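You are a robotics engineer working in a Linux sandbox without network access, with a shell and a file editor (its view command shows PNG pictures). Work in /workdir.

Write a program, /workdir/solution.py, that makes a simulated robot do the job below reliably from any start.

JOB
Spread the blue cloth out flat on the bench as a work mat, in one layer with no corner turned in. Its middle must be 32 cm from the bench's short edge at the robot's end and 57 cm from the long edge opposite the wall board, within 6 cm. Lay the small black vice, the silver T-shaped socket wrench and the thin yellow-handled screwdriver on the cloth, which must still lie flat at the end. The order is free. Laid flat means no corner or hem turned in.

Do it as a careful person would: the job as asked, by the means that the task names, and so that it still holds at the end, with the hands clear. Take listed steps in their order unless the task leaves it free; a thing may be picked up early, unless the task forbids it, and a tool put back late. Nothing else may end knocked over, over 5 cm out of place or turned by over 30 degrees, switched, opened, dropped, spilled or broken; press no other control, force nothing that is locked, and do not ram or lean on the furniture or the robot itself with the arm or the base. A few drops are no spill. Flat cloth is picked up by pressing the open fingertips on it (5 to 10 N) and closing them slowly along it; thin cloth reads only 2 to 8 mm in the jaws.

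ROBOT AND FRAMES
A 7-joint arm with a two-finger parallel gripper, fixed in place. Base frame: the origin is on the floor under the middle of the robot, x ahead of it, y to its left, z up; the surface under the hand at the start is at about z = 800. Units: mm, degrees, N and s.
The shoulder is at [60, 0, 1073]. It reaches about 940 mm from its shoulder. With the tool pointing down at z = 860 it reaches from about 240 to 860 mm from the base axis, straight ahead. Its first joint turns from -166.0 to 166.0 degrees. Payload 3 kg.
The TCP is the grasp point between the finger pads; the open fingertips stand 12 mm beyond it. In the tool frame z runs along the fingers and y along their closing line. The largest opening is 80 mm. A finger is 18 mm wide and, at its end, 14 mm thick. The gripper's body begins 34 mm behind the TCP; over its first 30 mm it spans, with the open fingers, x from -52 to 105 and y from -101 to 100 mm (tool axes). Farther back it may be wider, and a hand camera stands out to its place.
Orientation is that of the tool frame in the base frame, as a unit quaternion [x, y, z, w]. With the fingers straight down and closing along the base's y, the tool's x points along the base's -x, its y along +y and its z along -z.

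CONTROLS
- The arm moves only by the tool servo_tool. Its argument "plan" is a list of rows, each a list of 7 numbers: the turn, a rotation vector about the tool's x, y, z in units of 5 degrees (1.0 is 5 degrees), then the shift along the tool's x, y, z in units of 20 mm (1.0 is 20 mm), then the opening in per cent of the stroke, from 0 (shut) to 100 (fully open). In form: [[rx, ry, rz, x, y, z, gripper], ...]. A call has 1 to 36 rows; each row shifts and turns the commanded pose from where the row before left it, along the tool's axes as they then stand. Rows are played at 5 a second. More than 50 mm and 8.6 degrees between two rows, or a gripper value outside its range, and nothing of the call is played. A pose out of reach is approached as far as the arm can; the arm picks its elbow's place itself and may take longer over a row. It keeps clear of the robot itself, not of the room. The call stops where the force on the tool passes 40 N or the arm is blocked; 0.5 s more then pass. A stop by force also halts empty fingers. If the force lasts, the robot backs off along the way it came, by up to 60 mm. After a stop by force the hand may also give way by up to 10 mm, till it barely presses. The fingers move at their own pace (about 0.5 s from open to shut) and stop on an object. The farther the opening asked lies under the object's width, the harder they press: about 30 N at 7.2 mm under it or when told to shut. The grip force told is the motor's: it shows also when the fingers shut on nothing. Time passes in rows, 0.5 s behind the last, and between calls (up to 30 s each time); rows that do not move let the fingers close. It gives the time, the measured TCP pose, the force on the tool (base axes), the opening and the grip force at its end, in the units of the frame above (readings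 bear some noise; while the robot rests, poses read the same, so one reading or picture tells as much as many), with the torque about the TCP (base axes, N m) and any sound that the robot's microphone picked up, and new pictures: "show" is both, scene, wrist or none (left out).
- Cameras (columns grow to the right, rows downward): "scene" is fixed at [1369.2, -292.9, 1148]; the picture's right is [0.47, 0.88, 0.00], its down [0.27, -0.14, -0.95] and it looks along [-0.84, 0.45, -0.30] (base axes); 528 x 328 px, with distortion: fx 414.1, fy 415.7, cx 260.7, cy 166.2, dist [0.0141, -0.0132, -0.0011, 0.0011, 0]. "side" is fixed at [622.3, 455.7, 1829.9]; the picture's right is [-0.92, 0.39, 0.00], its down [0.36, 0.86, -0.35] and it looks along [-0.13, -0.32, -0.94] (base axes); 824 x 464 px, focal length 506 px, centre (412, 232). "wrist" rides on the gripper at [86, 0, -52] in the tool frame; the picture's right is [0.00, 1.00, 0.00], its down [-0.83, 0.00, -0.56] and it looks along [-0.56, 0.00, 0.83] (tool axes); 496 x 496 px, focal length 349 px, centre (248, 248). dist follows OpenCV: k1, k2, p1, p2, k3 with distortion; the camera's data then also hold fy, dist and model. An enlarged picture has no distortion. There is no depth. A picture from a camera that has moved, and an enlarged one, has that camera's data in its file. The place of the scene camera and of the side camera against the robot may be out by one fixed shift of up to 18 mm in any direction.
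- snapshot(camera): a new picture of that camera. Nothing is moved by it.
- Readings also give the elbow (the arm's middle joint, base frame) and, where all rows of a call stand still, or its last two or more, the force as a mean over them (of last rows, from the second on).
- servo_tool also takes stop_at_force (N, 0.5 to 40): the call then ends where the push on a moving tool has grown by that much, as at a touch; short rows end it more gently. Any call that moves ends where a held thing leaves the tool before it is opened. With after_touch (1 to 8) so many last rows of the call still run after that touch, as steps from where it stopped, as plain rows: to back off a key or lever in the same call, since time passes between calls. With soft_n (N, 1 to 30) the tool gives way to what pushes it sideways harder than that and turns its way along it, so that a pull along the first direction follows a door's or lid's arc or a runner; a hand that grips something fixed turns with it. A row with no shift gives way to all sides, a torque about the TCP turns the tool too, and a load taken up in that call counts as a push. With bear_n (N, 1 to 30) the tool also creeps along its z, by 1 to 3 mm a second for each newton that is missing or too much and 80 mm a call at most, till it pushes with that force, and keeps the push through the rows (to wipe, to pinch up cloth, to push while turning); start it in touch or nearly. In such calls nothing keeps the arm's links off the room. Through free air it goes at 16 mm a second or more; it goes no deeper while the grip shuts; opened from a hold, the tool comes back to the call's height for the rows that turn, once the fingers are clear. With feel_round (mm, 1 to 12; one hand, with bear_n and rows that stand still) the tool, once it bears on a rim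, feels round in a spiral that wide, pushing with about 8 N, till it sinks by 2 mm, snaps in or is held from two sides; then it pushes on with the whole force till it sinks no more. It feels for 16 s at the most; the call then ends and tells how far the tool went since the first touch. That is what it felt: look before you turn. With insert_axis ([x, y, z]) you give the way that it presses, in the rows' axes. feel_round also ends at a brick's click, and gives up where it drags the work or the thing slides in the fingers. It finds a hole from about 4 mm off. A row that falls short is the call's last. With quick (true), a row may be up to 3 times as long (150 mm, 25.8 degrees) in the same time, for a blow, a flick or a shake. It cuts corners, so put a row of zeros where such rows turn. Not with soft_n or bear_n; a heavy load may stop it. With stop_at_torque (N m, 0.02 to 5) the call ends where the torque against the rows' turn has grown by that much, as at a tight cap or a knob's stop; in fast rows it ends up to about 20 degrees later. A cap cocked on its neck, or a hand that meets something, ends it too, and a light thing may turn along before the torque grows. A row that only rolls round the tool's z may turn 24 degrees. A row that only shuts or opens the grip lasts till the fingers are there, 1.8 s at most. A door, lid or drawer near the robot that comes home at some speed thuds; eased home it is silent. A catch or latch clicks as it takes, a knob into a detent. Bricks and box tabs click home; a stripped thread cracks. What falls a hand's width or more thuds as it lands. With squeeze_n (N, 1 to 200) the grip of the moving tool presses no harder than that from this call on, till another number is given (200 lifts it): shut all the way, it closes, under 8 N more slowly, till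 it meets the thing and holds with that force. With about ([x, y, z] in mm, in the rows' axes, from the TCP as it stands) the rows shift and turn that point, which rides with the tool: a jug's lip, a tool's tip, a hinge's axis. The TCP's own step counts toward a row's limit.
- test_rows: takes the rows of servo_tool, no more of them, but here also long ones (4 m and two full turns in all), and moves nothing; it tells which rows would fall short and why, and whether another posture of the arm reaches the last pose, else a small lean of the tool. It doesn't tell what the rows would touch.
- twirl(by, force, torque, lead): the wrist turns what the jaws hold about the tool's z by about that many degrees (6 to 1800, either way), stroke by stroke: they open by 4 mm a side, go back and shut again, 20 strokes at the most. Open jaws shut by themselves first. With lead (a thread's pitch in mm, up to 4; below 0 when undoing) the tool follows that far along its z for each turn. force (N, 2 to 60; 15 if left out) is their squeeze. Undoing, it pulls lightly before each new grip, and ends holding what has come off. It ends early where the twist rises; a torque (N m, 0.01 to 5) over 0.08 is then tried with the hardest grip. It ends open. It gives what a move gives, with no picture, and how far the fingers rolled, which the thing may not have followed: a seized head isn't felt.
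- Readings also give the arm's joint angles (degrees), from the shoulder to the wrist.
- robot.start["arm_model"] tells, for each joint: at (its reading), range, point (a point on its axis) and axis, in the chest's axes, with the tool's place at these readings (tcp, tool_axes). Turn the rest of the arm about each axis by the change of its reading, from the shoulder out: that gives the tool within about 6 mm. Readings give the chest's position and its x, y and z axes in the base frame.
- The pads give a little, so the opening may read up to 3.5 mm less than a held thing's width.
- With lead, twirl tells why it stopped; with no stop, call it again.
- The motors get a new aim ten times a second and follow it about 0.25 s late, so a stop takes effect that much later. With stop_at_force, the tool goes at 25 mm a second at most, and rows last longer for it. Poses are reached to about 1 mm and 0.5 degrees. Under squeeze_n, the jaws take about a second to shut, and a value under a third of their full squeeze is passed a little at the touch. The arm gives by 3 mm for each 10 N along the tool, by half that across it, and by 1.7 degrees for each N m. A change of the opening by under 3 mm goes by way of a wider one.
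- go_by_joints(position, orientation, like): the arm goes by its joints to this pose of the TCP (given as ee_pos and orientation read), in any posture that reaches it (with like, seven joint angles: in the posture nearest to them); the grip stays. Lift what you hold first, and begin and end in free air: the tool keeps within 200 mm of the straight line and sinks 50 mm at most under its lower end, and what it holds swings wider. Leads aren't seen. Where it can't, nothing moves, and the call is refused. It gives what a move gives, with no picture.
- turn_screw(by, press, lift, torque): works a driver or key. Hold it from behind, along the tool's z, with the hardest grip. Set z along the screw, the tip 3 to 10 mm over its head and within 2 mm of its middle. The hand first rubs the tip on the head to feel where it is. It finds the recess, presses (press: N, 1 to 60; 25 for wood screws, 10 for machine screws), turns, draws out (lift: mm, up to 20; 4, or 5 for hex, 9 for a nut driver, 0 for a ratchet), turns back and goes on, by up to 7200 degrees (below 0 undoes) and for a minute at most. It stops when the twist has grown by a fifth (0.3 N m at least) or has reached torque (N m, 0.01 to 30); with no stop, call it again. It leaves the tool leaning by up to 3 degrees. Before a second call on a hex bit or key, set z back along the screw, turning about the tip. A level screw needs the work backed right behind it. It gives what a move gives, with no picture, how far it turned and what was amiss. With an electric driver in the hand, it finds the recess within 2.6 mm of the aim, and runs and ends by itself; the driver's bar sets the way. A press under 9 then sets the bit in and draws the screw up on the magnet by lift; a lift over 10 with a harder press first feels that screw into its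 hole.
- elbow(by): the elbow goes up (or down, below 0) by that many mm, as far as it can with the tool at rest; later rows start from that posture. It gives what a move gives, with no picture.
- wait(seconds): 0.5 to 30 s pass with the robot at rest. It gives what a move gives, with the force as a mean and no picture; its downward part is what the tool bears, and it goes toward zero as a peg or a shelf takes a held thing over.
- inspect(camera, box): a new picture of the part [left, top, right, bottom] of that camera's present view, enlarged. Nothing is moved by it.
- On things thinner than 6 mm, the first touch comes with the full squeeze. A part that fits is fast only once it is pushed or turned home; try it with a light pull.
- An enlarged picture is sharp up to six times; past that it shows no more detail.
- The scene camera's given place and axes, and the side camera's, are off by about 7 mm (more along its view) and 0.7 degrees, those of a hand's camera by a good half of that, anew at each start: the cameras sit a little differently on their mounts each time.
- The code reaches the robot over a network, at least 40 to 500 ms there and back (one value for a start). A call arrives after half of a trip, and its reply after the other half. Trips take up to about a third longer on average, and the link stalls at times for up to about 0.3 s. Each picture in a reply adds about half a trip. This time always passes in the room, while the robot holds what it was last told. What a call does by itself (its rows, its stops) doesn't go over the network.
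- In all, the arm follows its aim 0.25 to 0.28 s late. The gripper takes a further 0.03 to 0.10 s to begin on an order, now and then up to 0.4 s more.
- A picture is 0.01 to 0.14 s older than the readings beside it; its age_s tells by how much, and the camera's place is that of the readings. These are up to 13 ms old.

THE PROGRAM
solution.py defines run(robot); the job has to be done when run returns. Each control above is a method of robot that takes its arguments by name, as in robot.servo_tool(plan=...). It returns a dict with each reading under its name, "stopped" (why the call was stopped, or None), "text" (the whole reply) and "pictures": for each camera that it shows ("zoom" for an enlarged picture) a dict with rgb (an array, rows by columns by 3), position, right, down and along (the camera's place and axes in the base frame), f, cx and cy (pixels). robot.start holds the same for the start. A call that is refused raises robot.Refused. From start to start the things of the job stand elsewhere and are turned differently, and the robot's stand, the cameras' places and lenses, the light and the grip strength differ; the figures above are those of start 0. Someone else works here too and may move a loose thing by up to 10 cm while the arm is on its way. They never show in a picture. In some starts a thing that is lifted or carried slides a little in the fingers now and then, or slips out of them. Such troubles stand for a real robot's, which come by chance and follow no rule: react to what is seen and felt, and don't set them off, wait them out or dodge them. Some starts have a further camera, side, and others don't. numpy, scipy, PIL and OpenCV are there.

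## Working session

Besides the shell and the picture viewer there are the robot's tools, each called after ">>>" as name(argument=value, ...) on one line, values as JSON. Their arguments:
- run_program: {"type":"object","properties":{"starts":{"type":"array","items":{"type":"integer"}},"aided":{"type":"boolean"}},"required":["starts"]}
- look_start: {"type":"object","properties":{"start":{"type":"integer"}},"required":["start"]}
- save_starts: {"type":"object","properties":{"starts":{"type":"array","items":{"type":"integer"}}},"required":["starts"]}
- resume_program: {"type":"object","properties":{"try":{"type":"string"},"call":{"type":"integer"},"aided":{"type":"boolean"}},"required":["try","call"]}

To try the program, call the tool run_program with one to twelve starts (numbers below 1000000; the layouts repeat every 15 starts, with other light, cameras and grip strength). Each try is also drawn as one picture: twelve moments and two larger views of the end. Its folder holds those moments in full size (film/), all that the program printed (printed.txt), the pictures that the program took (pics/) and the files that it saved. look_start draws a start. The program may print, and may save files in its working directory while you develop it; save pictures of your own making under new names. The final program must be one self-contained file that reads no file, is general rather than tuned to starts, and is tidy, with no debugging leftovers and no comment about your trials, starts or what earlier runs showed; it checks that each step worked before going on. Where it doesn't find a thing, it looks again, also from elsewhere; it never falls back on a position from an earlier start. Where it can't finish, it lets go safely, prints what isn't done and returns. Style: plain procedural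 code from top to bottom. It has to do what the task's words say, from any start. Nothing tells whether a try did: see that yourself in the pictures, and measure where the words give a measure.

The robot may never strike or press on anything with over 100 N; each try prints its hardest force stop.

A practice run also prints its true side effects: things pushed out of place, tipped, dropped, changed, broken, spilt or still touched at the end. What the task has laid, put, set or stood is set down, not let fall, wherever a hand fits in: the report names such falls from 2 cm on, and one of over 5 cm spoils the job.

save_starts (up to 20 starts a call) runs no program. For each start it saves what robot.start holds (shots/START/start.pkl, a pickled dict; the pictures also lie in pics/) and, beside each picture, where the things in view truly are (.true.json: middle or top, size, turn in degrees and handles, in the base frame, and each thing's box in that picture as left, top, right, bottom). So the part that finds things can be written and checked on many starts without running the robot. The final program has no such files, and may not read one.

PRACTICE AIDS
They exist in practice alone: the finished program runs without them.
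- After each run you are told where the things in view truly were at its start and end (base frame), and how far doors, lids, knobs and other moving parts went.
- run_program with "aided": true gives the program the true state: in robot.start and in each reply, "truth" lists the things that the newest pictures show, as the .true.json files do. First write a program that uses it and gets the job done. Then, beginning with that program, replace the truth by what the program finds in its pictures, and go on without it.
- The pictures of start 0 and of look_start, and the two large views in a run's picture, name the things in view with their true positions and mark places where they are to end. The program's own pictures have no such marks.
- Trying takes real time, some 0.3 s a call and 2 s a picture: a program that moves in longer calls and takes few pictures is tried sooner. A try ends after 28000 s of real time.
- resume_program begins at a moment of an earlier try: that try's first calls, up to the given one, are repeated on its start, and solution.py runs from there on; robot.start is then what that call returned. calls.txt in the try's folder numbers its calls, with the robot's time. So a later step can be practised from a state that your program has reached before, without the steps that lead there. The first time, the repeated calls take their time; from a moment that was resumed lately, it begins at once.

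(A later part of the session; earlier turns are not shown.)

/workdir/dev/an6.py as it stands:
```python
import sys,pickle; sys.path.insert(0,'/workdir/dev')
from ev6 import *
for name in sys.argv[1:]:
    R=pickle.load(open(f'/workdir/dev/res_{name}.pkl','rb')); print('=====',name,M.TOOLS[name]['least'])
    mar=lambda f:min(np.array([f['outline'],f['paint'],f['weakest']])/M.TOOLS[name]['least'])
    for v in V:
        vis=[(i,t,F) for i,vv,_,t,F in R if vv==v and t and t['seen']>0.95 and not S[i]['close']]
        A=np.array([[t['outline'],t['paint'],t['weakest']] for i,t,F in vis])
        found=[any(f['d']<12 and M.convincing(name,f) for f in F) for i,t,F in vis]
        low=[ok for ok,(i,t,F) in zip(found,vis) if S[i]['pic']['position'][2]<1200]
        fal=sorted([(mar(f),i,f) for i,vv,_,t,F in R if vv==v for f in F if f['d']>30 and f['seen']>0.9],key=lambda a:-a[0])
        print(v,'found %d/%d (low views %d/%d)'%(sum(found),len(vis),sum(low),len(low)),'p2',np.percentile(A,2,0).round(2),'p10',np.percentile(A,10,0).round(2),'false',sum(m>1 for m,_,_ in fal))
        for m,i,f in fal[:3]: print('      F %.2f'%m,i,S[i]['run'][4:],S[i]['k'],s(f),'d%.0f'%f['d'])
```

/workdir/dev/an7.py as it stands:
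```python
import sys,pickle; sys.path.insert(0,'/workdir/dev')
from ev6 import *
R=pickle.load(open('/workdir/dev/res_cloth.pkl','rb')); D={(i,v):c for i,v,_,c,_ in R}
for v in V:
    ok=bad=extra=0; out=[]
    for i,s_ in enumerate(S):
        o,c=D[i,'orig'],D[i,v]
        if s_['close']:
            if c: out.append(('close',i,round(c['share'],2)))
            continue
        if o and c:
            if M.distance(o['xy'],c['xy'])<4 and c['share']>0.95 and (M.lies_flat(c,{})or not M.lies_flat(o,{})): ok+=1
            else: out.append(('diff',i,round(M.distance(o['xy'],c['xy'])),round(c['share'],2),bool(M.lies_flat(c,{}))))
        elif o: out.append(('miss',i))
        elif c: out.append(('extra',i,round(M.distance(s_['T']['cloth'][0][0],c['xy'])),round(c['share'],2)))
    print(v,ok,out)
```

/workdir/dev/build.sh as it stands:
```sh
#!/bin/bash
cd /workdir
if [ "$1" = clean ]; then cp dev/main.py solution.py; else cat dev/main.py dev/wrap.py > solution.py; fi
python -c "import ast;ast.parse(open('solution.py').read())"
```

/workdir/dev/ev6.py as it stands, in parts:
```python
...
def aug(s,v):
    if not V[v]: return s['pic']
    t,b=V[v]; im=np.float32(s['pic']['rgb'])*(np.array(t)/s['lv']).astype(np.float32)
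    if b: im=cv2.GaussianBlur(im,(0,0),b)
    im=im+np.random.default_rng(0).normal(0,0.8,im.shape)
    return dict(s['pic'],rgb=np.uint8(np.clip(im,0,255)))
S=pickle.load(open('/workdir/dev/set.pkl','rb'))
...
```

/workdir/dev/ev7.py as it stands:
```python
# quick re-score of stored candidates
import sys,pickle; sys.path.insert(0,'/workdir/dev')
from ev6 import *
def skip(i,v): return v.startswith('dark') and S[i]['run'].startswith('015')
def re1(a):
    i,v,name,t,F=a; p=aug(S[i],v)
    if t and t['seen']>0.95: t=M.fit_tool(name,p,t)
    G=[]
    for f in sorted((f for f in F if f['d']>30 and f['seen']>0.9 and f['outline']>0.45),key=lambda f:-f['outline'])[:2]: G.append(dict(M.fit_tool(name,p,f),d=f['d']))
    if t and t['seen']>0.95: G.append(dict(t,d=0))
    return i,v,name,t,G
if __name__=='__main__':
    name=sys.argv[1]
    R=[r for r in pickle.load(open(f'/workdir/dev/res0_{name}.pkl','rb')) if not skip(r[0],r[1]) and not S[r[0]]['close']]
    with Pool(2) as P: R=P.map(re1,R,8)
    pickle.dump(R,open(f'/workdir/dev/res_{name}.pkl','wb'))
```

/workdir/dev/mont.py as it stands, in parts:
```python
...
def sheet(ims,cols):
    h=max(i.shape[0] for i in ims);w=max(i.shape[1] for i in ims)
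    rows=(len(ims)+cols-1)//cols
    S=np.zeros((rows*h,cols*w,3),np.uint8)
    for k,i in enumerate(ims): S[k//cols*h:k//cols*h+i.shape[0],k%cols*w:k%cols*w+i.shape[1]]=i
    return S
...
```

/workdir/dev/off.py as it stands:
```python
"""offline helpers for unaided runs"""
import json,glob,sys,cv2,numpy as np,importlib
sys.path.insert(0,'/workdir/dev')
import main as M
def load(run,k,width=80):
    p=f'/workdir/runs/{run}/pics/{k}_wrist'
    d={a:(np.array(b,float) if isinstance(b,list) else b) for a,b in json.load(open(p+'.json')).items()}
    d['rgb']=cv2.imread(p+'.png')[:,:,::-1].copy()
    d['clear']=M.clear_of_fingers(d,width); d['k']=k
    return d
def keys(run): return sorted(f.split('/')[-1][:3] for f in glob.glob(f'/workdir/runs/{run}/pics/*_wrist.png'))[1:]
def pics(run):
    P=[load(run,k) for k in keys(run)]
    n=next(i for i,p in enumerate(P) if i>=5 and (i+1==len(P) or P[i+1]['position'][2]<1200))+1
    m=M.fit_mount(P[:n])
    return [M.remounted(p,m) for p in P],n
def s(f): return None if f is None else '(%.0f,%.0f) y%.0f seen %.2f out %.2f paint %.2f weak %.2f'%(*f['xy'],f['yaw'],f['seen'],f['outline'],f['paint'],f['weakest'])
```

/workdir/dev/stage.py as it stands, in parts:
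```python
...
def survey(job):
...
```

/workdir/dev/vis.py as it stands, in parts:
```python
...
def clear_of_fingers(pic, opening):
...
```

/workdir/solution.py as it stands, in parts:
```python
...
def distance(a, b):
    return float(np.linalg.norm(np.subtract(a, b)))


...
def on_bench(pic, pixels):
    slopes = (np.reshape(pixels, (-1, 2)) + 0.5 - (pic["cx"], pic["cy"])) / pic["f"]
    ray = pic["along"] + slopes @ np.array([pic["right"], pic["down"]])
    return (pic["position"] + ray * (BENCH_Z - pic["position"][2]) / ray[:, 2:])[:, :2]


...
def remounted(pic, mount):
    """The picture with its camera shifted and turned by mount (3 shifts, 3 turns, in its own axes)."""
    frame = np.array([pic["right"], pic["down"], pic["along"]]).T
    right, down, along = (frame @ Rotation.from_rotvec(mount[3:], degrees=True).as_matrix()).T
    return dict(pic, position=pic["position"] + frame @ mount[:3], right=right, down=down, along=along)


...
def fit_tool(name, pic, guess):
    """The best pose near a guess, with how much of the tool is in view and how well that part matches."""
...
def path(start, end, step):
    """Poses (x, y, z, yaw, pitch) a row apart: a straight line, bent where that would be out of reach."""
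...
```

View /workdir/dev/o.png

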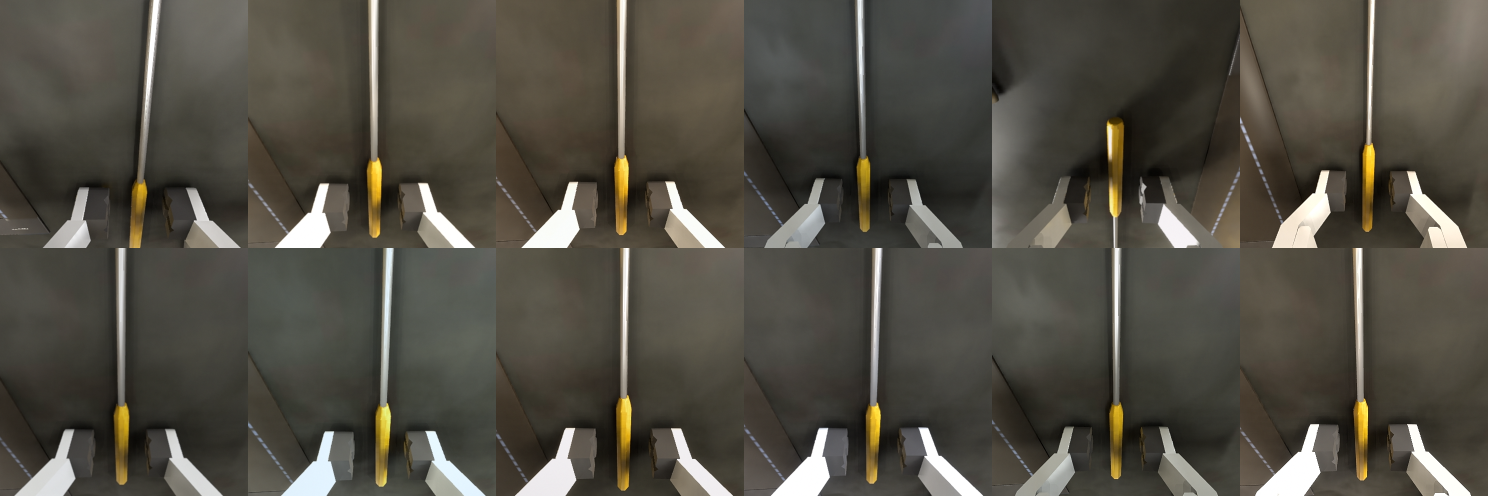

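```bash
cd /workdir; python - <<'E'
p='/workdir/dev/main.py'; s=open(p).read()
old='''        yellow = np.clip((tint - np.clip(np.median(tint) + 10, 17, 35)) / 25, 0, 1) * top.valid
'''
new='''        in_glare = (tint - np.clip(np.median(tint) + 10, 17, 35)) / 25
        in_shade = (np.minimum(r, g) - b) / (g + b) / 0.12 - 2
        yellow = np.clip(np.maximum(in_glare, in_shade), 0, 1) * top.valid
'''
assert old in s
s=s.replace(old,new)
open(p,'w').write(s)
E
python dev/ev7.py screwdriver; python dev/an6.py screwdriver;  python - <<'E'
import sys,pickle; sys.path.insert(0,'/workdir/dev')
from ev6 import *
R=pickle.load(open('/workdir/dev/res0_screwdriver.pkl','rb'));A=[]
for i,vv,_,t,F in R:
    if vv=='orig' and S[i]['close'] and t and M.distance(M.on_bench(S[i]['pic'],(248,400))[0],t['xy'])<60 and t['seen']>0.4:
        A.append([M.fit_tool('screwdriver',aug(S[i],v),t)['paint'] for v in V])
print('close-up min paint',np.min(A,0).round(2))
E
python dev/ev6.py cloth; python dev/an7.py
```

```text
===== screwdriver (0.58, 0.62, 0.45)
orig found 79/79 (low views 48/48) p2 [0.84 0.94 0.82] p10 [0.85 0.96 0.84] false 0
      F 0.41 324 start120 61 (1097,54) y181 seen 0.97 out 0.77 paint 0.25 weak 0.68 d529
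      F 0.11 313 start120 5 (809,-76) y9 seen 1.00 out 0.79 paint 0.07 weak 0.79 d107
      F 0.09 306 start116 42 (695,446) y229 seen 1.00 out 0.79 paint 0.06 weak 0.79 d265
bright_cool found 74/79 (low views 47/48) p2 [0.59 0.61 0.48] p10 [0.63 0.71 0.6 ] false 0
      F 0.92 324 start120 61 (1096,54) y182 seen 0.97 out 0.73 paint 0.57 weak 0.62 d529
      F 0.49 301 start116 10 (636,719) y312 seen 0.97 out 0.82 paint 0.30 weak 0.79 d443
      F 0.27 301 start116 10 (651,704) y138 seen 1.00 out 0.80 paint 0.16 weak 0.75 d435
bright_warm found 79/79 (low views 48/48) p2 [0.66 0.88 0.54] p10 [0.71 0.91 0.67] false 0
      F 0.82 180 start5 8 (444,-622) y140 seen 1.00 out 0.76 paint 0.51 weak 0.75 d265
      F 0.76 86 start14 21 (658,409) y229 seen 1.00 out 0.76 paint 0.47 weak 0.71 d265
      F 0.71 313 start120 5 (804,-77) y185 seen 1.00 out 0.78 paint 0.44 weak 0.71 d264
dark_cool found 63/64 (low views 41/41) p2 [0.78 0.65 0.73] p10 [0.81 0.86 0.81] false 0
      F 0.00 0 start0 1 (361,479) y268 seen 0.95 out 0.70 paint 0.00 weak 0.50 d880
      F 0.00 0 start0 1 (467,373) y177 seen 1.00 out 0.63 paint 0.00 weak 0.44 d823
      F 0.00 1 start0 2 (361,486) y268 seen 1.00 out 0.65 paint 0.00 weak 0.44 d887
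dark_warm found 64/64 (low views 41/41) p2 [0.84 0.88 0.81] p10 [0.85 0.92 0.84] false 0
      F 0.00 0 start0 1 (360,478) y268 seen 0.94 out 0.69 paint 0.00 weak 0.49 d881
      F 0.00 0 start0 1 (469,373) y177 seen 1.00 out 0.61 paint 0.00 weak 0.44 d823
      F 0.00 1 start0 2 (361,486) y268 seen 1.00 out 0.63 paint 0.00 weak 0.44 d887
close-up min paint [0.86 0.88 0.94 0.48 0.79]
orig 95 []
bright_cool 95 []
bright_warm 95 []
dark_cool 95 []
dark_warm 95 []
```

```bash
cd /workdir; cat > dev/ev8.py <<'E'
import sys,pickle; sys.path.insert(0,'/workdir/dev')
from ev6 import *
from types import SimpleNamespace
def one(a):
    run,v=a; D=pickle.load(open(f'/workdir/runs/{run}/views.pkl','rb')); lv=next(s['lv'] for s in S if s['run']==run)
    it=iter(D[1:])
    def view(job,*a):
        d=next(it); return M.remounted(aug(dict(pic=dict(d['pic'],clear=M.clear_of_fingers(d['pic'],80)),lv=lv),v),job.mount)
    M.view=view; M.see_tool=lambda *a:None; M.clutter_map=lambda *a:None
    st=pickle.load(open(f"/workdir/shots/{run.split('start')[1]}/start.pkl",'rb'))
    job=SimpleNamespace(reply=st,mount=np.zeros(6),tools={})
    try: M.survey(job)
    except M.CannotFinish as e: return str(e)
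    return round(M.distance(job.goal,D[-1]['truth']['bench left side']['top'][:2]))
if __name__=='__main__':
    runs=sorted({s['run'] for s in S if s['run'].startswith('014')})
    with Pool(2) as P:
        for v in V: print(v,P.map(one,[(r,v) for r in runs]),flush=True)
E
timeout 570 python dev/ev8.py
```

```text
orig [1, 3, 3, 3, 2, 2, 2, 2, 2, 2, 2, 1]
bright_cool [3, 3, 2, 2, 2, 2, 2, 2, 2, 2, 0, 1]
bright_warm [3, 3, 2, 3, 2, 2, 2, 2, 2, 4, 1, 1]
dark_cool [1, 3, 3, 3, 2, 2, 2, 2, 2, 2, 2, 1]
dark_warm [1, 3, 2, 3, 1, 2, 2, 2, 3, 2, 1, 1]
```

```bash
cd /workdir; dev/build.sh clean; awk 'length>120{print FILENAME": "FNR": "length}' solution.py; diff dev/main_v2.py dev/main.py
```

```text
59c59
<         groups=[0, 1], colour="yellow", coloured=[0], least=(0.64, 0.66, 0.5),
---
>         groups=[0, 1], colour="yellow", coloured=[0], least=(0.58, 0.62, 0.45),
241c241
<     """How blue, yellow or silver (grey and lighter than its surroundings) each place is, 0 to 1."""
---
>     """How blue, yellow (in patches as small as a handle) or silver (light grey) each place is, 0 to 1."""
244c244
<         cues = [(b - r) / (b + r) / 0.12 - 1]
---
>         cues = [(b - r) / np.minimum(b + r, 300) / 0.12 - 1]
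246c246,251
<         cues = [(np.minimum(r, 1.25 * g) - b) / (r + b) / 0.2 - 0.7, r / 50 - 1.2]
---
>         tint = g - b - 0.8 * abs(r - g)
>         in_glare = (tint - np.clip(np.median(tint) + 10, 17, 35)) / 25
>         in_shade = (np.minimum(r, g) - b) / (g + b) / 0.12 - 2
>         yellow = np.clip(np.maximum(in_glare, in_shade), 0, 1) * top.valid
>         area_nearby = 140 ** 2 * ndimage.uniform_filter(yellow, int(140 / top.res), mode="constant")
>         cues = [yellow, 2.5 - area_nearby / 800]
552c557,558
<         job.tools[name] = see_tool(name, pic, job.tools[name], afresh=name == sought)
---
>         pose = see_tool(name, pic, job.tools[name], afresh=name == sought)
>         job.tools[name] = pose if pose and all(distance(pose["xy"], xy) > 50 for xy in job.out_of_reach) else None
619c625
<     raise CannotFinish(f"the {name} was not found")
---
>     raise CannotFinish(f"the {name} was not found within reach")
819c825
<     grasp = choose_grasp(job, name, choose_goal(), job.clutter) if job.tools[name] else None
---
>     grasp = choose_grasp(job, name, choose_goal(), job.clutter)
823c829,831
<         raise CannotFinish(f"the {name} is out of reach")
---
>         job.out_of_reach.append(pose["xy"])     # it may be a look-alike, so the search goes on elsewhere
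>         job.tools[name] = None
>         return
930,931c938,942
<         carry(job, name, lambda: choose_slot(job, name))
<         look_for(job, "cloth", job.bench_yaw)
---
>         if job.tools[name]:
>             carry(job, name, lambda: choose_slot(job, name))
>             look_for(job, "cloth", job.bench_yaw)
>         else:
>             look_for(job, name)
937c948
<                           held=None, last_handled=None, tried=[], tries={})
---
>                           out_of_reach=[], held=None, last_handled=None, tried=[], tries={})
```

>>> run_program(starts=[116,120,240,262,210,235,249,245,253,271,292,234])

```text
start 116: the program ran to its end; ended at 192 s after 56 calls; force stops 0; side effects: none; picture: runs/021_start116/film.png
truly, at the start (base frame, mm): microfibre cloth middle [64.0, 597.0, 803.0]; bench left side top [488.0, 417.0, 800.0], turned 45.0 degrees; stump vice middle [619.0, 295.0, 808.0], turned 11.0 degrees; combination wrench middle [696.0, 434.0, 807.0], turned 51.0 degrees; tuning screwdriver middle [770.0, 390.0, 803.0], turned 40.0 degrees
truly, at the end (base frame, mm): microfibre cloth middle [464.0, 410.0, 803.0]; bench left side top [488.0, 417.0, 800.0], turned 45.0 degrees; stump vice middle [452.0, 467.0, 812.0], turned 39.0 degrees; combination wrench middle [503.0, 370.0, 811.0], turned 45.0 degrees; tuning screwdriver middle [468.0, 397.0, 808.0], turned 33.0 degrees; stump vice spindle middle [450.0, 509.0, 812.0], slid to 0.0 (shut 0.0, open 12.0); stump vice thumb screw middle [467.0, 523.0, 812.0], turned to -0.0 degrees (shut -3600.0, open 0.0); thick round file middle [660.0, 216.0, 803.0], turned 48.0 degrees; packing leaflet middle [474.0, 148.0, 800.0]
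truly, parts that move: stump vice spindle slides from 0 (shut) to 12 (open) mm: 0 at the start, 0 to 0 on the way, 0 at the end; stump vice thumb screw turns from -3600 (shut) to 0 (open) degrees: -0 at the start, -0 to -0 on the way, -0 at the end; fore nut near clip slides from 0 (shut) to 4 (open) mm: -0 at the start, -0 to -0 on the way, -0 at the end
Done: the cloth lies flat, 25 mm from its place, with the three tools on it.

start 120: the program ran to its end; ended at 176 s after 56 calls; force stops 0; side effects: none; picture: runs/021_start120/film.png
truly, at the start (base frame, mm): microfibre cloth middle [467.0, 477.0, 803.0]; bench left side top [640.0, 50.0, 800.0], turned 0.0 degrees; stump vice middle [629.0, -144.0, 808.0], turned -74.0 degrees; combination wrench middle [799.0, -85.0, 807.0], turned 6.0 degrees; tuning screwdriver middle [820.0, -169.0, 803.0], turned -5.0 degrees; packing leaflet middle [440.0, -130.0, 800.0]; thick round file middle [620.0, -214.0, 803.0], turned 3.0 degrees; stump vice spindle middle [669.0, -158.0, 808.0], slid to 0.0 (shut 0.0, open 12.0); stump vice thumb screw middle [675.0, -180.0, 808.0], turned to -0.0 degrees (shut -3600.0, open 0.0)
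truly, at the end (base frame, mm): microfibre cloth middle [616.0, 63.0, 803.0]; bench left side top [640.0, 50.0, 800.0], turned 0.0 degrees; stump vice middle [648.0, 110.0, 812.0], turned -3.0 degrees; combination wrench middle [613.0, 8.0, 811.0], turned 0.0 degrees; tuning screwdriver middle [614.0, 52.0, 808.0], turned -12.0 degrees; stump vice spindle middle [674.0, 142.0, 812.0], slid to 0.0 (shut 0.0, open 12.0); stump vice thumb screw middle [696.0, 141.0, 812.0], turned to -0.0 degrees (shut -3600.0, open 0.0); thick round file middle [620.0, -214.0, 803.0], turned 3.0 degrees; packing leaflet middle [440.0, -130.0, 800.0]
truly, parts that move: stump vice spindle slides from 0 (shut) to 12 (open) mm: 0 at the start, 0 to 0 on the way, 0 at the end; stump vice thumb screw turns from -3600 (shut) to 0 (open) degrees: -0 at the start, -0 to -0 on the way, -0 at the end; fore nut near clip slides from 0 (shut) to 4 (open) mm: -0 at the start, -0 to -0 on the way, -0 at the end
Done: the cloth lies flat, 27 mm from its place, with the three tools on it.

start 240: the program ran to its end; ended at 174 s after 56 calls; force stops 0; side effects: none; picture: runs/021_start240/film.png
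truly, at the start (base frame, mm): microfibre cloth middle [467.0, 477.0, 803.0]; bench left side top [640.0, 50.0, 800.0], turned 0.0 degrees; stump vice middle [629.0, -144.0, 808.0], turned -74.0 degrees; combination wrench middle [799.0, -85.0, 807.0], turned 6.0 degrees; tuning screwdriver middle [820.0, -169.0, 803.0], turned -5.0 degrees; packing leaflet middle [440.0, -130.0, 800.0]; thick round file middle [620.0, -214.0, 803.0], turned 3.0 degrees; stump vice spindle middle [669.0, -158.0, 808.0], slid to 0.0 (shut 0.0, open 12.0)
truly, at the end (base frame, mm): microfibre cloth middle [616.0, 67.0, 803.0]; bench left side top [640.0, 50.0, 800.0], turned 0.0 degrees; stump vice middle [647.0, 115.0, 812.0], turned -3.0 degrees; combination wrench middle [614.0, 9.0, 811.0], turned 0.0 degrees; tuning screwdriver middle [613.0, 53.0, 808.0], turned -13.0 degrees; stump vice spindle middle [674.0, 148.0, 812.0], slid to 0.0 (shut 0.0, open 12.0); stump vice thumb screw middle [696.0, 146.0, 812.0], turned to -0.0 degrees (shut -3600.0, open 0.0); thick round file middle [620.0, -214.0, 803.0], turned 3.0 degrees; packing leaflet middle [440.0, -130.0, 800.0]
truly, parts that move: stump vice spindle slides from 0 (shut) to 12 (open) mm: 0 at the start, 0 to 0 on the way, 0 at the end; stump vice thumb screw turns from -3600 (shut) to 0 (open) degrees: -0 at the start, -0 to -0 on the way, -0 at the end; fore nut far clip slides from 0 (shut) to 4 (open) mm: -0 at the start, -0 to -0 on the way, -0 at the end
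Done: the cloth lies flat, 29 mm from its place, with the three tools on it.

start 262: the program ran to its end; ended at 256 s after 89 calls; force stops 0; side effects: none; picture: runs/021_start262/film.png
truly, at the start (base frame, mm): microfibre cloth middle [467.0, 427.0, 803.0]; bench left side top [640.0, 0.0, 800.0], turned 0.0 degrees; stump vice middle [562.0, -104.0, 808.0], turned -60.0 degrees; combination wrench middle [799.0, -135.0, 807.0], turned 6.0 degrees; tuning screwdriver middle [820.0, -219.0, 803.0], turned -5.0 degrees; packing leaflet middle [440.0, -180.0, 800.0]; stump vice spindle middle [604.0, -108.0, 808.0], slid to 0.0 (shut 0.0, open 12.0); thick round file middle [620.0, -264.0, 803.0], turned 3.0 degrees; stump vice thumb screw middle [615.0, -127.0, 808.0], turned to -0.0 degrees (shut -3600.0, open 0.0)
truly, at the end (base frame, mm): microfibre cloth middle [613.0, 15.0, 803.0]; bench left side top [640.0, 0.0, 800.0], turned 0.0 degrees; stump vice middle [644.0, 63.0, 812.0], turned -3.0 degrees; combination wrench middle [611.0, -42.0, 811.0], turned 0.0 degrees; tuning screwdriver middle [612.0, 4.0, 808.0], turned -13.0 degrees; stump vice spindle middle [671.0, 95.0, 812.0], slid to -0.0 (shut 0.0, open 12.0); stump vice thumb screw middle [693.0, 94.0, 812.0], turned to -0.0 degrees (shut -3600.0, open 0.0); thick round file middle [620.0, -264.0, 803.0], turned 3.0 degrees; packing leaflet middle [440.0, -180.0, 800.0]
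truly, parts that move: stump vice spindle slides from 0 (shut) to 12 (open) mm: 0 at the start, 0 to 0 on the way, -0 at the end; stump vice thumb screw turns from -3600 (shut) to 0 (open) degrees: -0 at the start, -0 to -0 on the way, -0 at the end; fore nut far clip slides from 0 (shut) to 4 (open) mm: -0 at the start, -0 to -0 on the way, -0 at the end
Done: the cloth lies flat, 31 mm from its place, with the three tools on it.

start 210: the program ran to its end; ended at 174 s after 56 calls; force stops 0; side effects: none; picture: runs/021_start210/film.png
truly, at the start (base frame, mm): microfibre cloth middle [467.0, 477.0, 803.0]; bench left side top [640.0, 50.0, 800.0], turned 0.0 degrees; stump vice middle [629.0, -144.0, 808.0], turned -74.0 degrees; combination wrench middle [799.0, -85.0, 807.0], turned 6.0 degrees; tuning screwdriver middle [820.0, -169.0, 803.0], turned -5.0 degrees; packing leaflet middle [440.0, -130.0, 800.0]; thick round file middle [620.0, -214.0, 803.0], turned 3.0 degrees; stump vice thumb screw middle [675.0, -180.0, 808.0], turned to -0.0 degrees (shut -3600.0, open 0.0); stump vice spindle middle [669.0, -158.0, 808.0], slid to 0.0 (shut 0.0, open 12.0)
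truly, at the end (base frame, mm): microfibre cloth middle [617.0, 66.0, 803.0]; bench left side top [640.0, 50.0, 800.0], turned 0.0 degrees; stump vice middle [650.0, 115.0, 812.0], turned -6.0 degrees; combination wrench middle [617.0, 11.0, 811.0], turned 0.0 degrees; tuning screwdriver middle [616.0, 55.0, 808.0], turned -12.0 degrees; stump vice spindle middle [679.0, 146.0, 813.0], slid to 0.0 (shut 0.0, open 12.0); stump vice thumb screw middle [701.0, 144.0, 812.0], turned to -0.0 degrees (shut -3600.0, open 0.0); thick round file middle [620.0, -214.0, 803.0], turned 3.0 degrees; packing leaflet middle [440.0, -130.0, 800.0]
truly, parts that move: stump vice thumb screw turns from -3600 (shut) to 0 (open) degrees: -0 at the start, -0 to -0 on the way, -0 at the end; stump vice spindle slides from 0 (shut) to 12 (open) mm: 0 at the start, 0 to 0 on the way, 0 at the end
Done: the cloth lies flat, 28 mm from its place, with the three tools on it.

start 235: the program ran to its end; ended at 220 s after 79 calls; force stops 0; side effects: none; picture: runs/021_start235/film.png
truly, at the start (base frame, mm): microfibre cloth middle [-7.0, 597.0, 803.0]; bench left side top [417.0, 417.0, 800.0], turned 45.0 degrees; stump vice middle [462.0, 255.0, 808.0], turned -10.0 degrees; combination wrench middle [625.0, 434.0, 807.0], turned 51.0 degrees; tuning screwdriver middle [699.0, 390.0, 803.0], turned 40.0 degrees
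truly, at the end (base frame, mm): microfibre cloth middle [388.0, 413.0, 803.0]; bench left side top [417.0, 417.0, 800.0], turned 45.0 degrees; stump vice middle [380.0, 470.0, 812.0], turned 45.0 degrees; combination wrench middle [424.0, 374.0, 811.0], turned 45.0 degrees; tuning screwdriver middle [393.0, 400.0, 808.0], turned 34.0 degrees; stump vice spindle middle [373.0, 511.0, 812.0], slid to 0.0 (shut 0.0, open 12.0); stump vice thumb screw middle [389.0, 527.0, 812.0], turned to -0.2 degrees (shut -3600.0, open 0.0); thick round file middle [590.0, 216.0, 803.0], turned 48.0 degrees; packing leaflet middle [403.0, 148.0, 800.0]
truly, parts that move: stump vice spindle slides from 0 (shut) to 12 (open) mm: 0 at the start, 0 to 0 on the way, 0 at the end; stump vice thumb screw turns from -3600 (shut) to 0 (open) degrees: -0 at the start, -0.2 to -0 on the way, -0.2 at the end; screwdriver clip slides from 0 (shut) to 4 (open) mm: -0 at the start, -0 to -0 on the way, -0 at the end; fore nut far clip slides from 0 (shut) to 4 (open) mm: -0 at the start, -0 to -0 on the way, -0 at the end
Done: the cloth lies flat, 29 mm from its place, with the three tools on it.

start 249: the program ran to its end; ended at 255 s after 94 calls; force stops 0; side effects: none; picture: runs/021_start249/film.png
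truly, at the start (base frame, mm): microfibre cloth middle [-7.0, 597.0, 803.0]; bench left side top [417.0, 417.0, 800.0], turned 45.0 degrees; stump vice middle [421.0, 399.0, 808.0], turned 85.0 degrees; combination wrench middle [625.0, 434.0, 807.0], turned 51.0 degrees; tuning screwdriver middle [699.0, 390.0, 803.0], turned 40.0 degrees; packing leaflet middle [403.0, 148.0, 800.0]; thick round file middle [590.0, 216.0, 803.0], turned 48.0 degrees
truly, at the end (base frame, mm): microfibre cloth middle [391.0, 409.0, 803.0]; bench left side top [417.0, 417.0, 800.0], turned 45.0 degrees; stump vice middle [377.0, 469.0, 812.0], turned 42.0 degrees; combination wrench middle [430.0, 371.0, 811.0], turned 46.0 degrees; tuning screwdriver middle [392.0, 399.0, 808.0], turned 34.0 degrees; stump vice spindle middle [373.0, 510.0, 812.0], slid to 0.0 (shut 0.0, open 12.0); stump vice thumb screw middle [389.0, 525.0, 812.0], turned to -0.1 degrees (shut -3600.0, open 0.0); thick round file middle [590.0, 216.0, 803.0], turned 48.0 degrees; packing leaflet middle [403.0, 148.0, 800.0]
truly, parts that move: stump vice spindle slides from 0 (shut) to 12 (open) mm: 0 at the start, 0 to 0 on the way, 0 at the end; stump vice thumb screw turns from -3600 (shut) to 0 (open) degrees: -0 at the start, -0.1 to -0 on the way, -0.1 at the end
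Done: the cloth lies flat, 28 mm from its place, with the three tools on it.

start 245: the program ran to its end; ended at 197 s after 70 calls; force stops 0; side effects: none; picture: runs/021_start245/film.png
truly, at the start (base frame, mm): microfibre cloth middle [597.0, 8.0, 803.0]; bench left side top [417.0, -417.0, 800.0], turned -45.0 degrees; stump vice middle [360.0, -494.0, 808.0], turned -18.0 degrees; combination wrench middle [434.0, -625.0, 807.0], turned -39.0 degrees; tuning screwdriver middle [390.0, -699.0, 803.0], turned -50.0 degrees; stump vice spindle middle [394.0, -470.0, 808.0], slid to 0.0 (shut 0.0, open 12.0); stump vice thumb screw middle [415.0, -477.0, 808.0], turned to -0.0 degrees (shut -3600.0, open 0.0); thick round file middle [217.0, -590.0, 803.0], turned -42.0 degrees; packing leaflet middle [149.0, -403.0, 800.0]
truly, at the end (base frame, mm): microfibre cloth middle [408.0, -391.0, 803.0]; bench left side top [417.0, -417.0, 800.0], turned -45.0 degrees; stump vice middle [464.0, -377.0, 812.0], turned -51.0 degrees; combination wrench middle [370.0, -428.0, 811.0], turned -45.0 degrees; tuning screwdriver middle [400.0, -394.0, 808.0], turned -57.0 degrees; stump vice spindle middle [506.0, -375.0, 812.0], slid to 0.0 (shut 0.0, open 12.0); stump vice thumb screw middle [520.0, -392.0, 812.0], turned to -0.0 degrees (shut -3600.0, open 0.0); thick round file middle [217.0, -590.0, 803.0], turned -42.0 degrees; packing leaflet middle [149.0, -403.0, 800.0]
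truly, parts that move: stump vice spindle slides from 0 (shut) to 12 (open) mm: 0 at the start, 0 to 0 on the way, 0 at the end; stump vice thumb screw turns from -3600 (shut) to 0 (open) degrees: -0 at the start, -0 to -0 on the way, -0 at the end
Done: the cloth lies flat, 27 mm from its place, with the three tools on it.

start 253: the program ran to its end; ended at 174 s after 57 calls; force stops 0; side effects: none; picture: runs/021_start253/film.png
truly, at the start (base frame, mm): microfibre cloth middle [28.0, 562.0, 803.0]; bench left side top [453.0, 382.0, 800.0], turned 45.0 degrees; stump vice middle [507.0, 248.0, 808.0], turned 50.0 degrees; combination wrench middle [660.0, 399.0, 807.0], turned 51.0 degrees; tuning screwdriver middle [735.0, 354.0, 803.0], turned 40.0 degrees
truly, at the end (base frame, mm): microfibre cloth middle [432.0, 402.0, 803.0]; bench left side top [453.0, 382.0, 800.0], turned 45.0 degrees; stump vice middle [424.0, 464.0, 812.0], turned 44.0 degrees; combination wrench middle [468.0, 361.0, 811.0], turned 45.0 degrees; tuning screwdriver middle [438.0, 395.0, 808.0], turned 32.0 degrees; stump vice spindle middle [418.0, 506.0, 812.0], slid to 0.0 (shut 0.0, open 12.0); stump vice thumb screw middle [434.0, 521.0, 812.0], turned to -0.0 degrees (shut -3600.0, open 0.0); thick round file middle [625.0, 181.0, 803.0], turned 48.0 degrees; packing leaflet middle [438.0, 113.0, 800.0]
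truly, parts that move: stump vice spindle slides from 0 (shut) to 12 (open) mm: 0 at the start, 0 to 0 on the way, 0 at the end; stump vice thumb screw turns from -3600 (shut) to 0 (open) degrees: -0 at the start, -0 to -0 on the way, -0 at the end; fore nut far clip slides from 0 (shut) to 4 (open) mm: -0 at the start, -0 to -0 on the way, -0 at the end; rear nut far clip slides from 0 (shut) to 4 (open) mm: -0 at the start, -0 to -0 on the way, -0 at the end
Done: the cloth lies flat, 27 mm from its place, with the three tools on it.

start 271: the program ran to its end; ended at 199 s after 56 calls; force stops 0; side effects: none; picture: runs/021_start271/film.png
truly, at the start (base frame, mm): microfibre cloth middle [-7.0, 597.0, 803.0]; bench left side top [417.0, 417.0, 800.0], turned 45.0 degrees; stump vice middle [494.0, 244.0, 808.0], turned 82.0 degrees; combination wrench middle [625.0, 434.0, 807.0], turned 51.0 degrees; tuning screwdriver middle [699.0, 390.0, 803.0], turned 40.0 degrees; packing leaflet middle [403.0, 148.0, 800.0]; stump vice spindle middle [464.0, 274.0, 808.0], slid to 0.0 (shut 0.0, open 12.0); stump vice thumb screw middle [467.0, 295.0, 808.0], turned to -0.0 degrees (shut -3600.0, open 0.0); thick round file middle [590.0, 216.0, 803.0], turned 48.0 degrees
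truly, at the end (base frame, mm): microfibre cloth middle [391.0, 406.0, 803.0]; bench left side top [417.0, 417.0, 800.0], turned 45.0 degrees; stump vice middle [383.0, 464.0, 812.0], turned 41.0 degrees; combination wrench middle [429.0, 367.0, 811.0], turned 44.0 degrees; tuning screwdriver middle [393.0, 396.0, 808.0], turned 33.0 degrees; stump vice spindle middle [379.0, 506.0, 812.0], slid to 0.0 (shut 0.0, open 12.0); stump vice thumb screw middle [396.0, 521.0, 812.0], turned to 0.0 degrees (shut -3600.0, open 0.0); thick round file middle [590.0, 216.0, 803.0], turned 48.0 degrees; packing leaflet middle [403.0, 148.0, 800.0]
truly, parts that move: stump vice spindle slides from 0 (shut) to 12 (open) mm: 0 at the start, 0 to 0 on the way, 0 at the end; stump vice thumb screw turns from -3600 (shut) to 0 (open) degrees: -0 at the start, -0 to -0 on the way, 0 at the end; fore nut far clip slides from 0 (shut) to 4 (open) mm: -0 at the start, -0 to -0 on the way, -0 at the end
Done: the cloth lies flat, 30 mm from its place, with the three tools on it.

start 292: the program ran to its end; ended at 277 s after 89 calls; force stops 0; side effects: none; picture: runs/021_start292/film.png
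truly, at the start (base frame, mm): microfibre cloth middle [467.0, 427.0, 803.0]; bench left side top [640.0, 0.0, 800.0], turned 0.0 degrees; stump vice middle [562.0, -104.0, 808.0], turned -60.0 degrees; combination wrench middle [799.0, -135.0, 807.0], turned 6.0 degrees; tuning screwdriver middle [820.0, -219.0, 803.0], turned -5.0 degrees; stump vice spindle middle [604.0, -108.0, 808.0], slid to 0.0 (shut 0.0, open 12.0); stump vice thumb screw middle [615.0, -127.0, 808.0], turned to -0.0 degrees (shut -3600.0, open 0.0)
truly, at the end (base frame, mm): microfibre cloth middle [613.0, 13.0, 803.0]; bench left side top [640.0, 0.0, 800.0], turned 0.0 degrees; stump vice middle [647.0, 60.0, 812.0], turned -4.0 degrees; combination wrench middle [610.0, -41.0, 811.0], turned 0.0 degrees; tuning screwdriver middle [607.0, 5.0, 808.0], turned -13.0 degrees; stump vice spindle middle [674.0, 93.0, 812.0], slid to 0.0 (shut 0.0, open 12.0); stump vice thumb screw middle [696.0, 92.0, 812.0], turned to -0.0 degrees (shut -3600.0, open 0.0); thick round file middle [620.0, -264.0, 803.0], turned 3.0 degrees; packing leaflet middle [440.0, -180.0, 800.0]
truly, parts that move: stump vice spindle slides from 0 (shut) to 12 (open) mm: 0 at the start, 0 to 0 on the way, 0 at the end; stump vice thumb screw turns from -3600 (shut) to 0 (open) degrees: -0 at the start, -0 to -0 on the way, -0 at the end; fore nut far clip slides from 0 (shut) to 4 (open) mm: -0 at the start, -0 to -0 on the way, -0 at the end
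Done: the cloth lies flat, 30 mm from its place, with the three tools on it.

start 234: the program ran to its end; ended at 219 s after 74 calls; force stops 0; side effects: none; picture: runs/021_start234/film.png
truly, at the start (base frame, mm): microfibre cloth middle [-7.0, 597.0, 803.0]; bench left side top [417.0, 417.0, 800.0], turned 45.0 degrees; stump vice middle [421.0, 399.0, 808.0], turned 85.0 degrees; combination wrench middle [625.0, 434.0, 807.0], turned 51.0 degrees; tuning screwdriver middle [699.0, 390.0, 803.0], turned 40.0 degrees; stump vice spindle middle [389.0, 427.0, 808.0], slid to 0.0 (shut 0.0, open 12.0)
truly, at the end (base frame, mm): microfibre cloth middle [393.0, 410.0, 803.0]; bench left side top [417.0, 417.0, 800.0], turned 45.0 degrees; stump vice middle [379.0, 465.0, 812.0], turned 39.0 degrees; combination wrench middle [433.0, 371.0, 811.0], turned 45.0 degrees; tuning screwdriver middle [398.0, 398.0, 808.0], turned 33.0 degrees; stump vice spindle middle [377.0, 507.0, 812.0], slid to 0.0 (shut 0.0, open 12.0); stump vice thumb screw middle [394.0, 521.0, 812.0], turned to 0.0 degrees (shut -3600.0, open 0.0); thick round file middle [590.0, 216.0, 803.0], turned 48.0 degrees; packing leaflet middle [403.0, 148.0, 800.0]
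truly, parts that move: stump vice spindle slides from 0 (shut) to 12 (open) mm: 0 at the start, 0 to 0 on the way, 0 at the end; stump vice thumb screw turns from -3600 (shut) to 0 (open) degrees: -0 at the start, -0 to -0 on the way, 0 at the end; fore nut far clip slides from 0 (shut) to 4 (open) mm: -0 at the start, -0 to -0 on the way, -0 at the end
Done: the cloth lies flat, 26 mm from its place, with the three tools on it.
```

```bash
cd /workdir; cat > dev/ends.py <<'E'
import sys,glob; sys.path.insert(0,'/workdir/dev')
from off import *
from mont import sheet
ims=[]
for d in sorted(glob.glob(f'/workdir/runs/{sys.argv[1]}_*')):
    run=d.split('/')[-1]; p=load(run,keys(run)[-1])
    im=cv2.resize(p['rgb'][118:378,118:378,::-1],(390,390),interpolation=cv2.INTER_CUBIC); cv2.putText(im,run,(5,20),0,0.6,(0,255,0),2); ims.append(im)
cv2.imwrite('/workdir/dev/o.png',sheet(ims,4))
E
python dev/ends.py 021; grep -il "thud\|fall\|fell" runs/021_*/printed.txt runs/021_*/calls.txt
```

```text
(no output)
```

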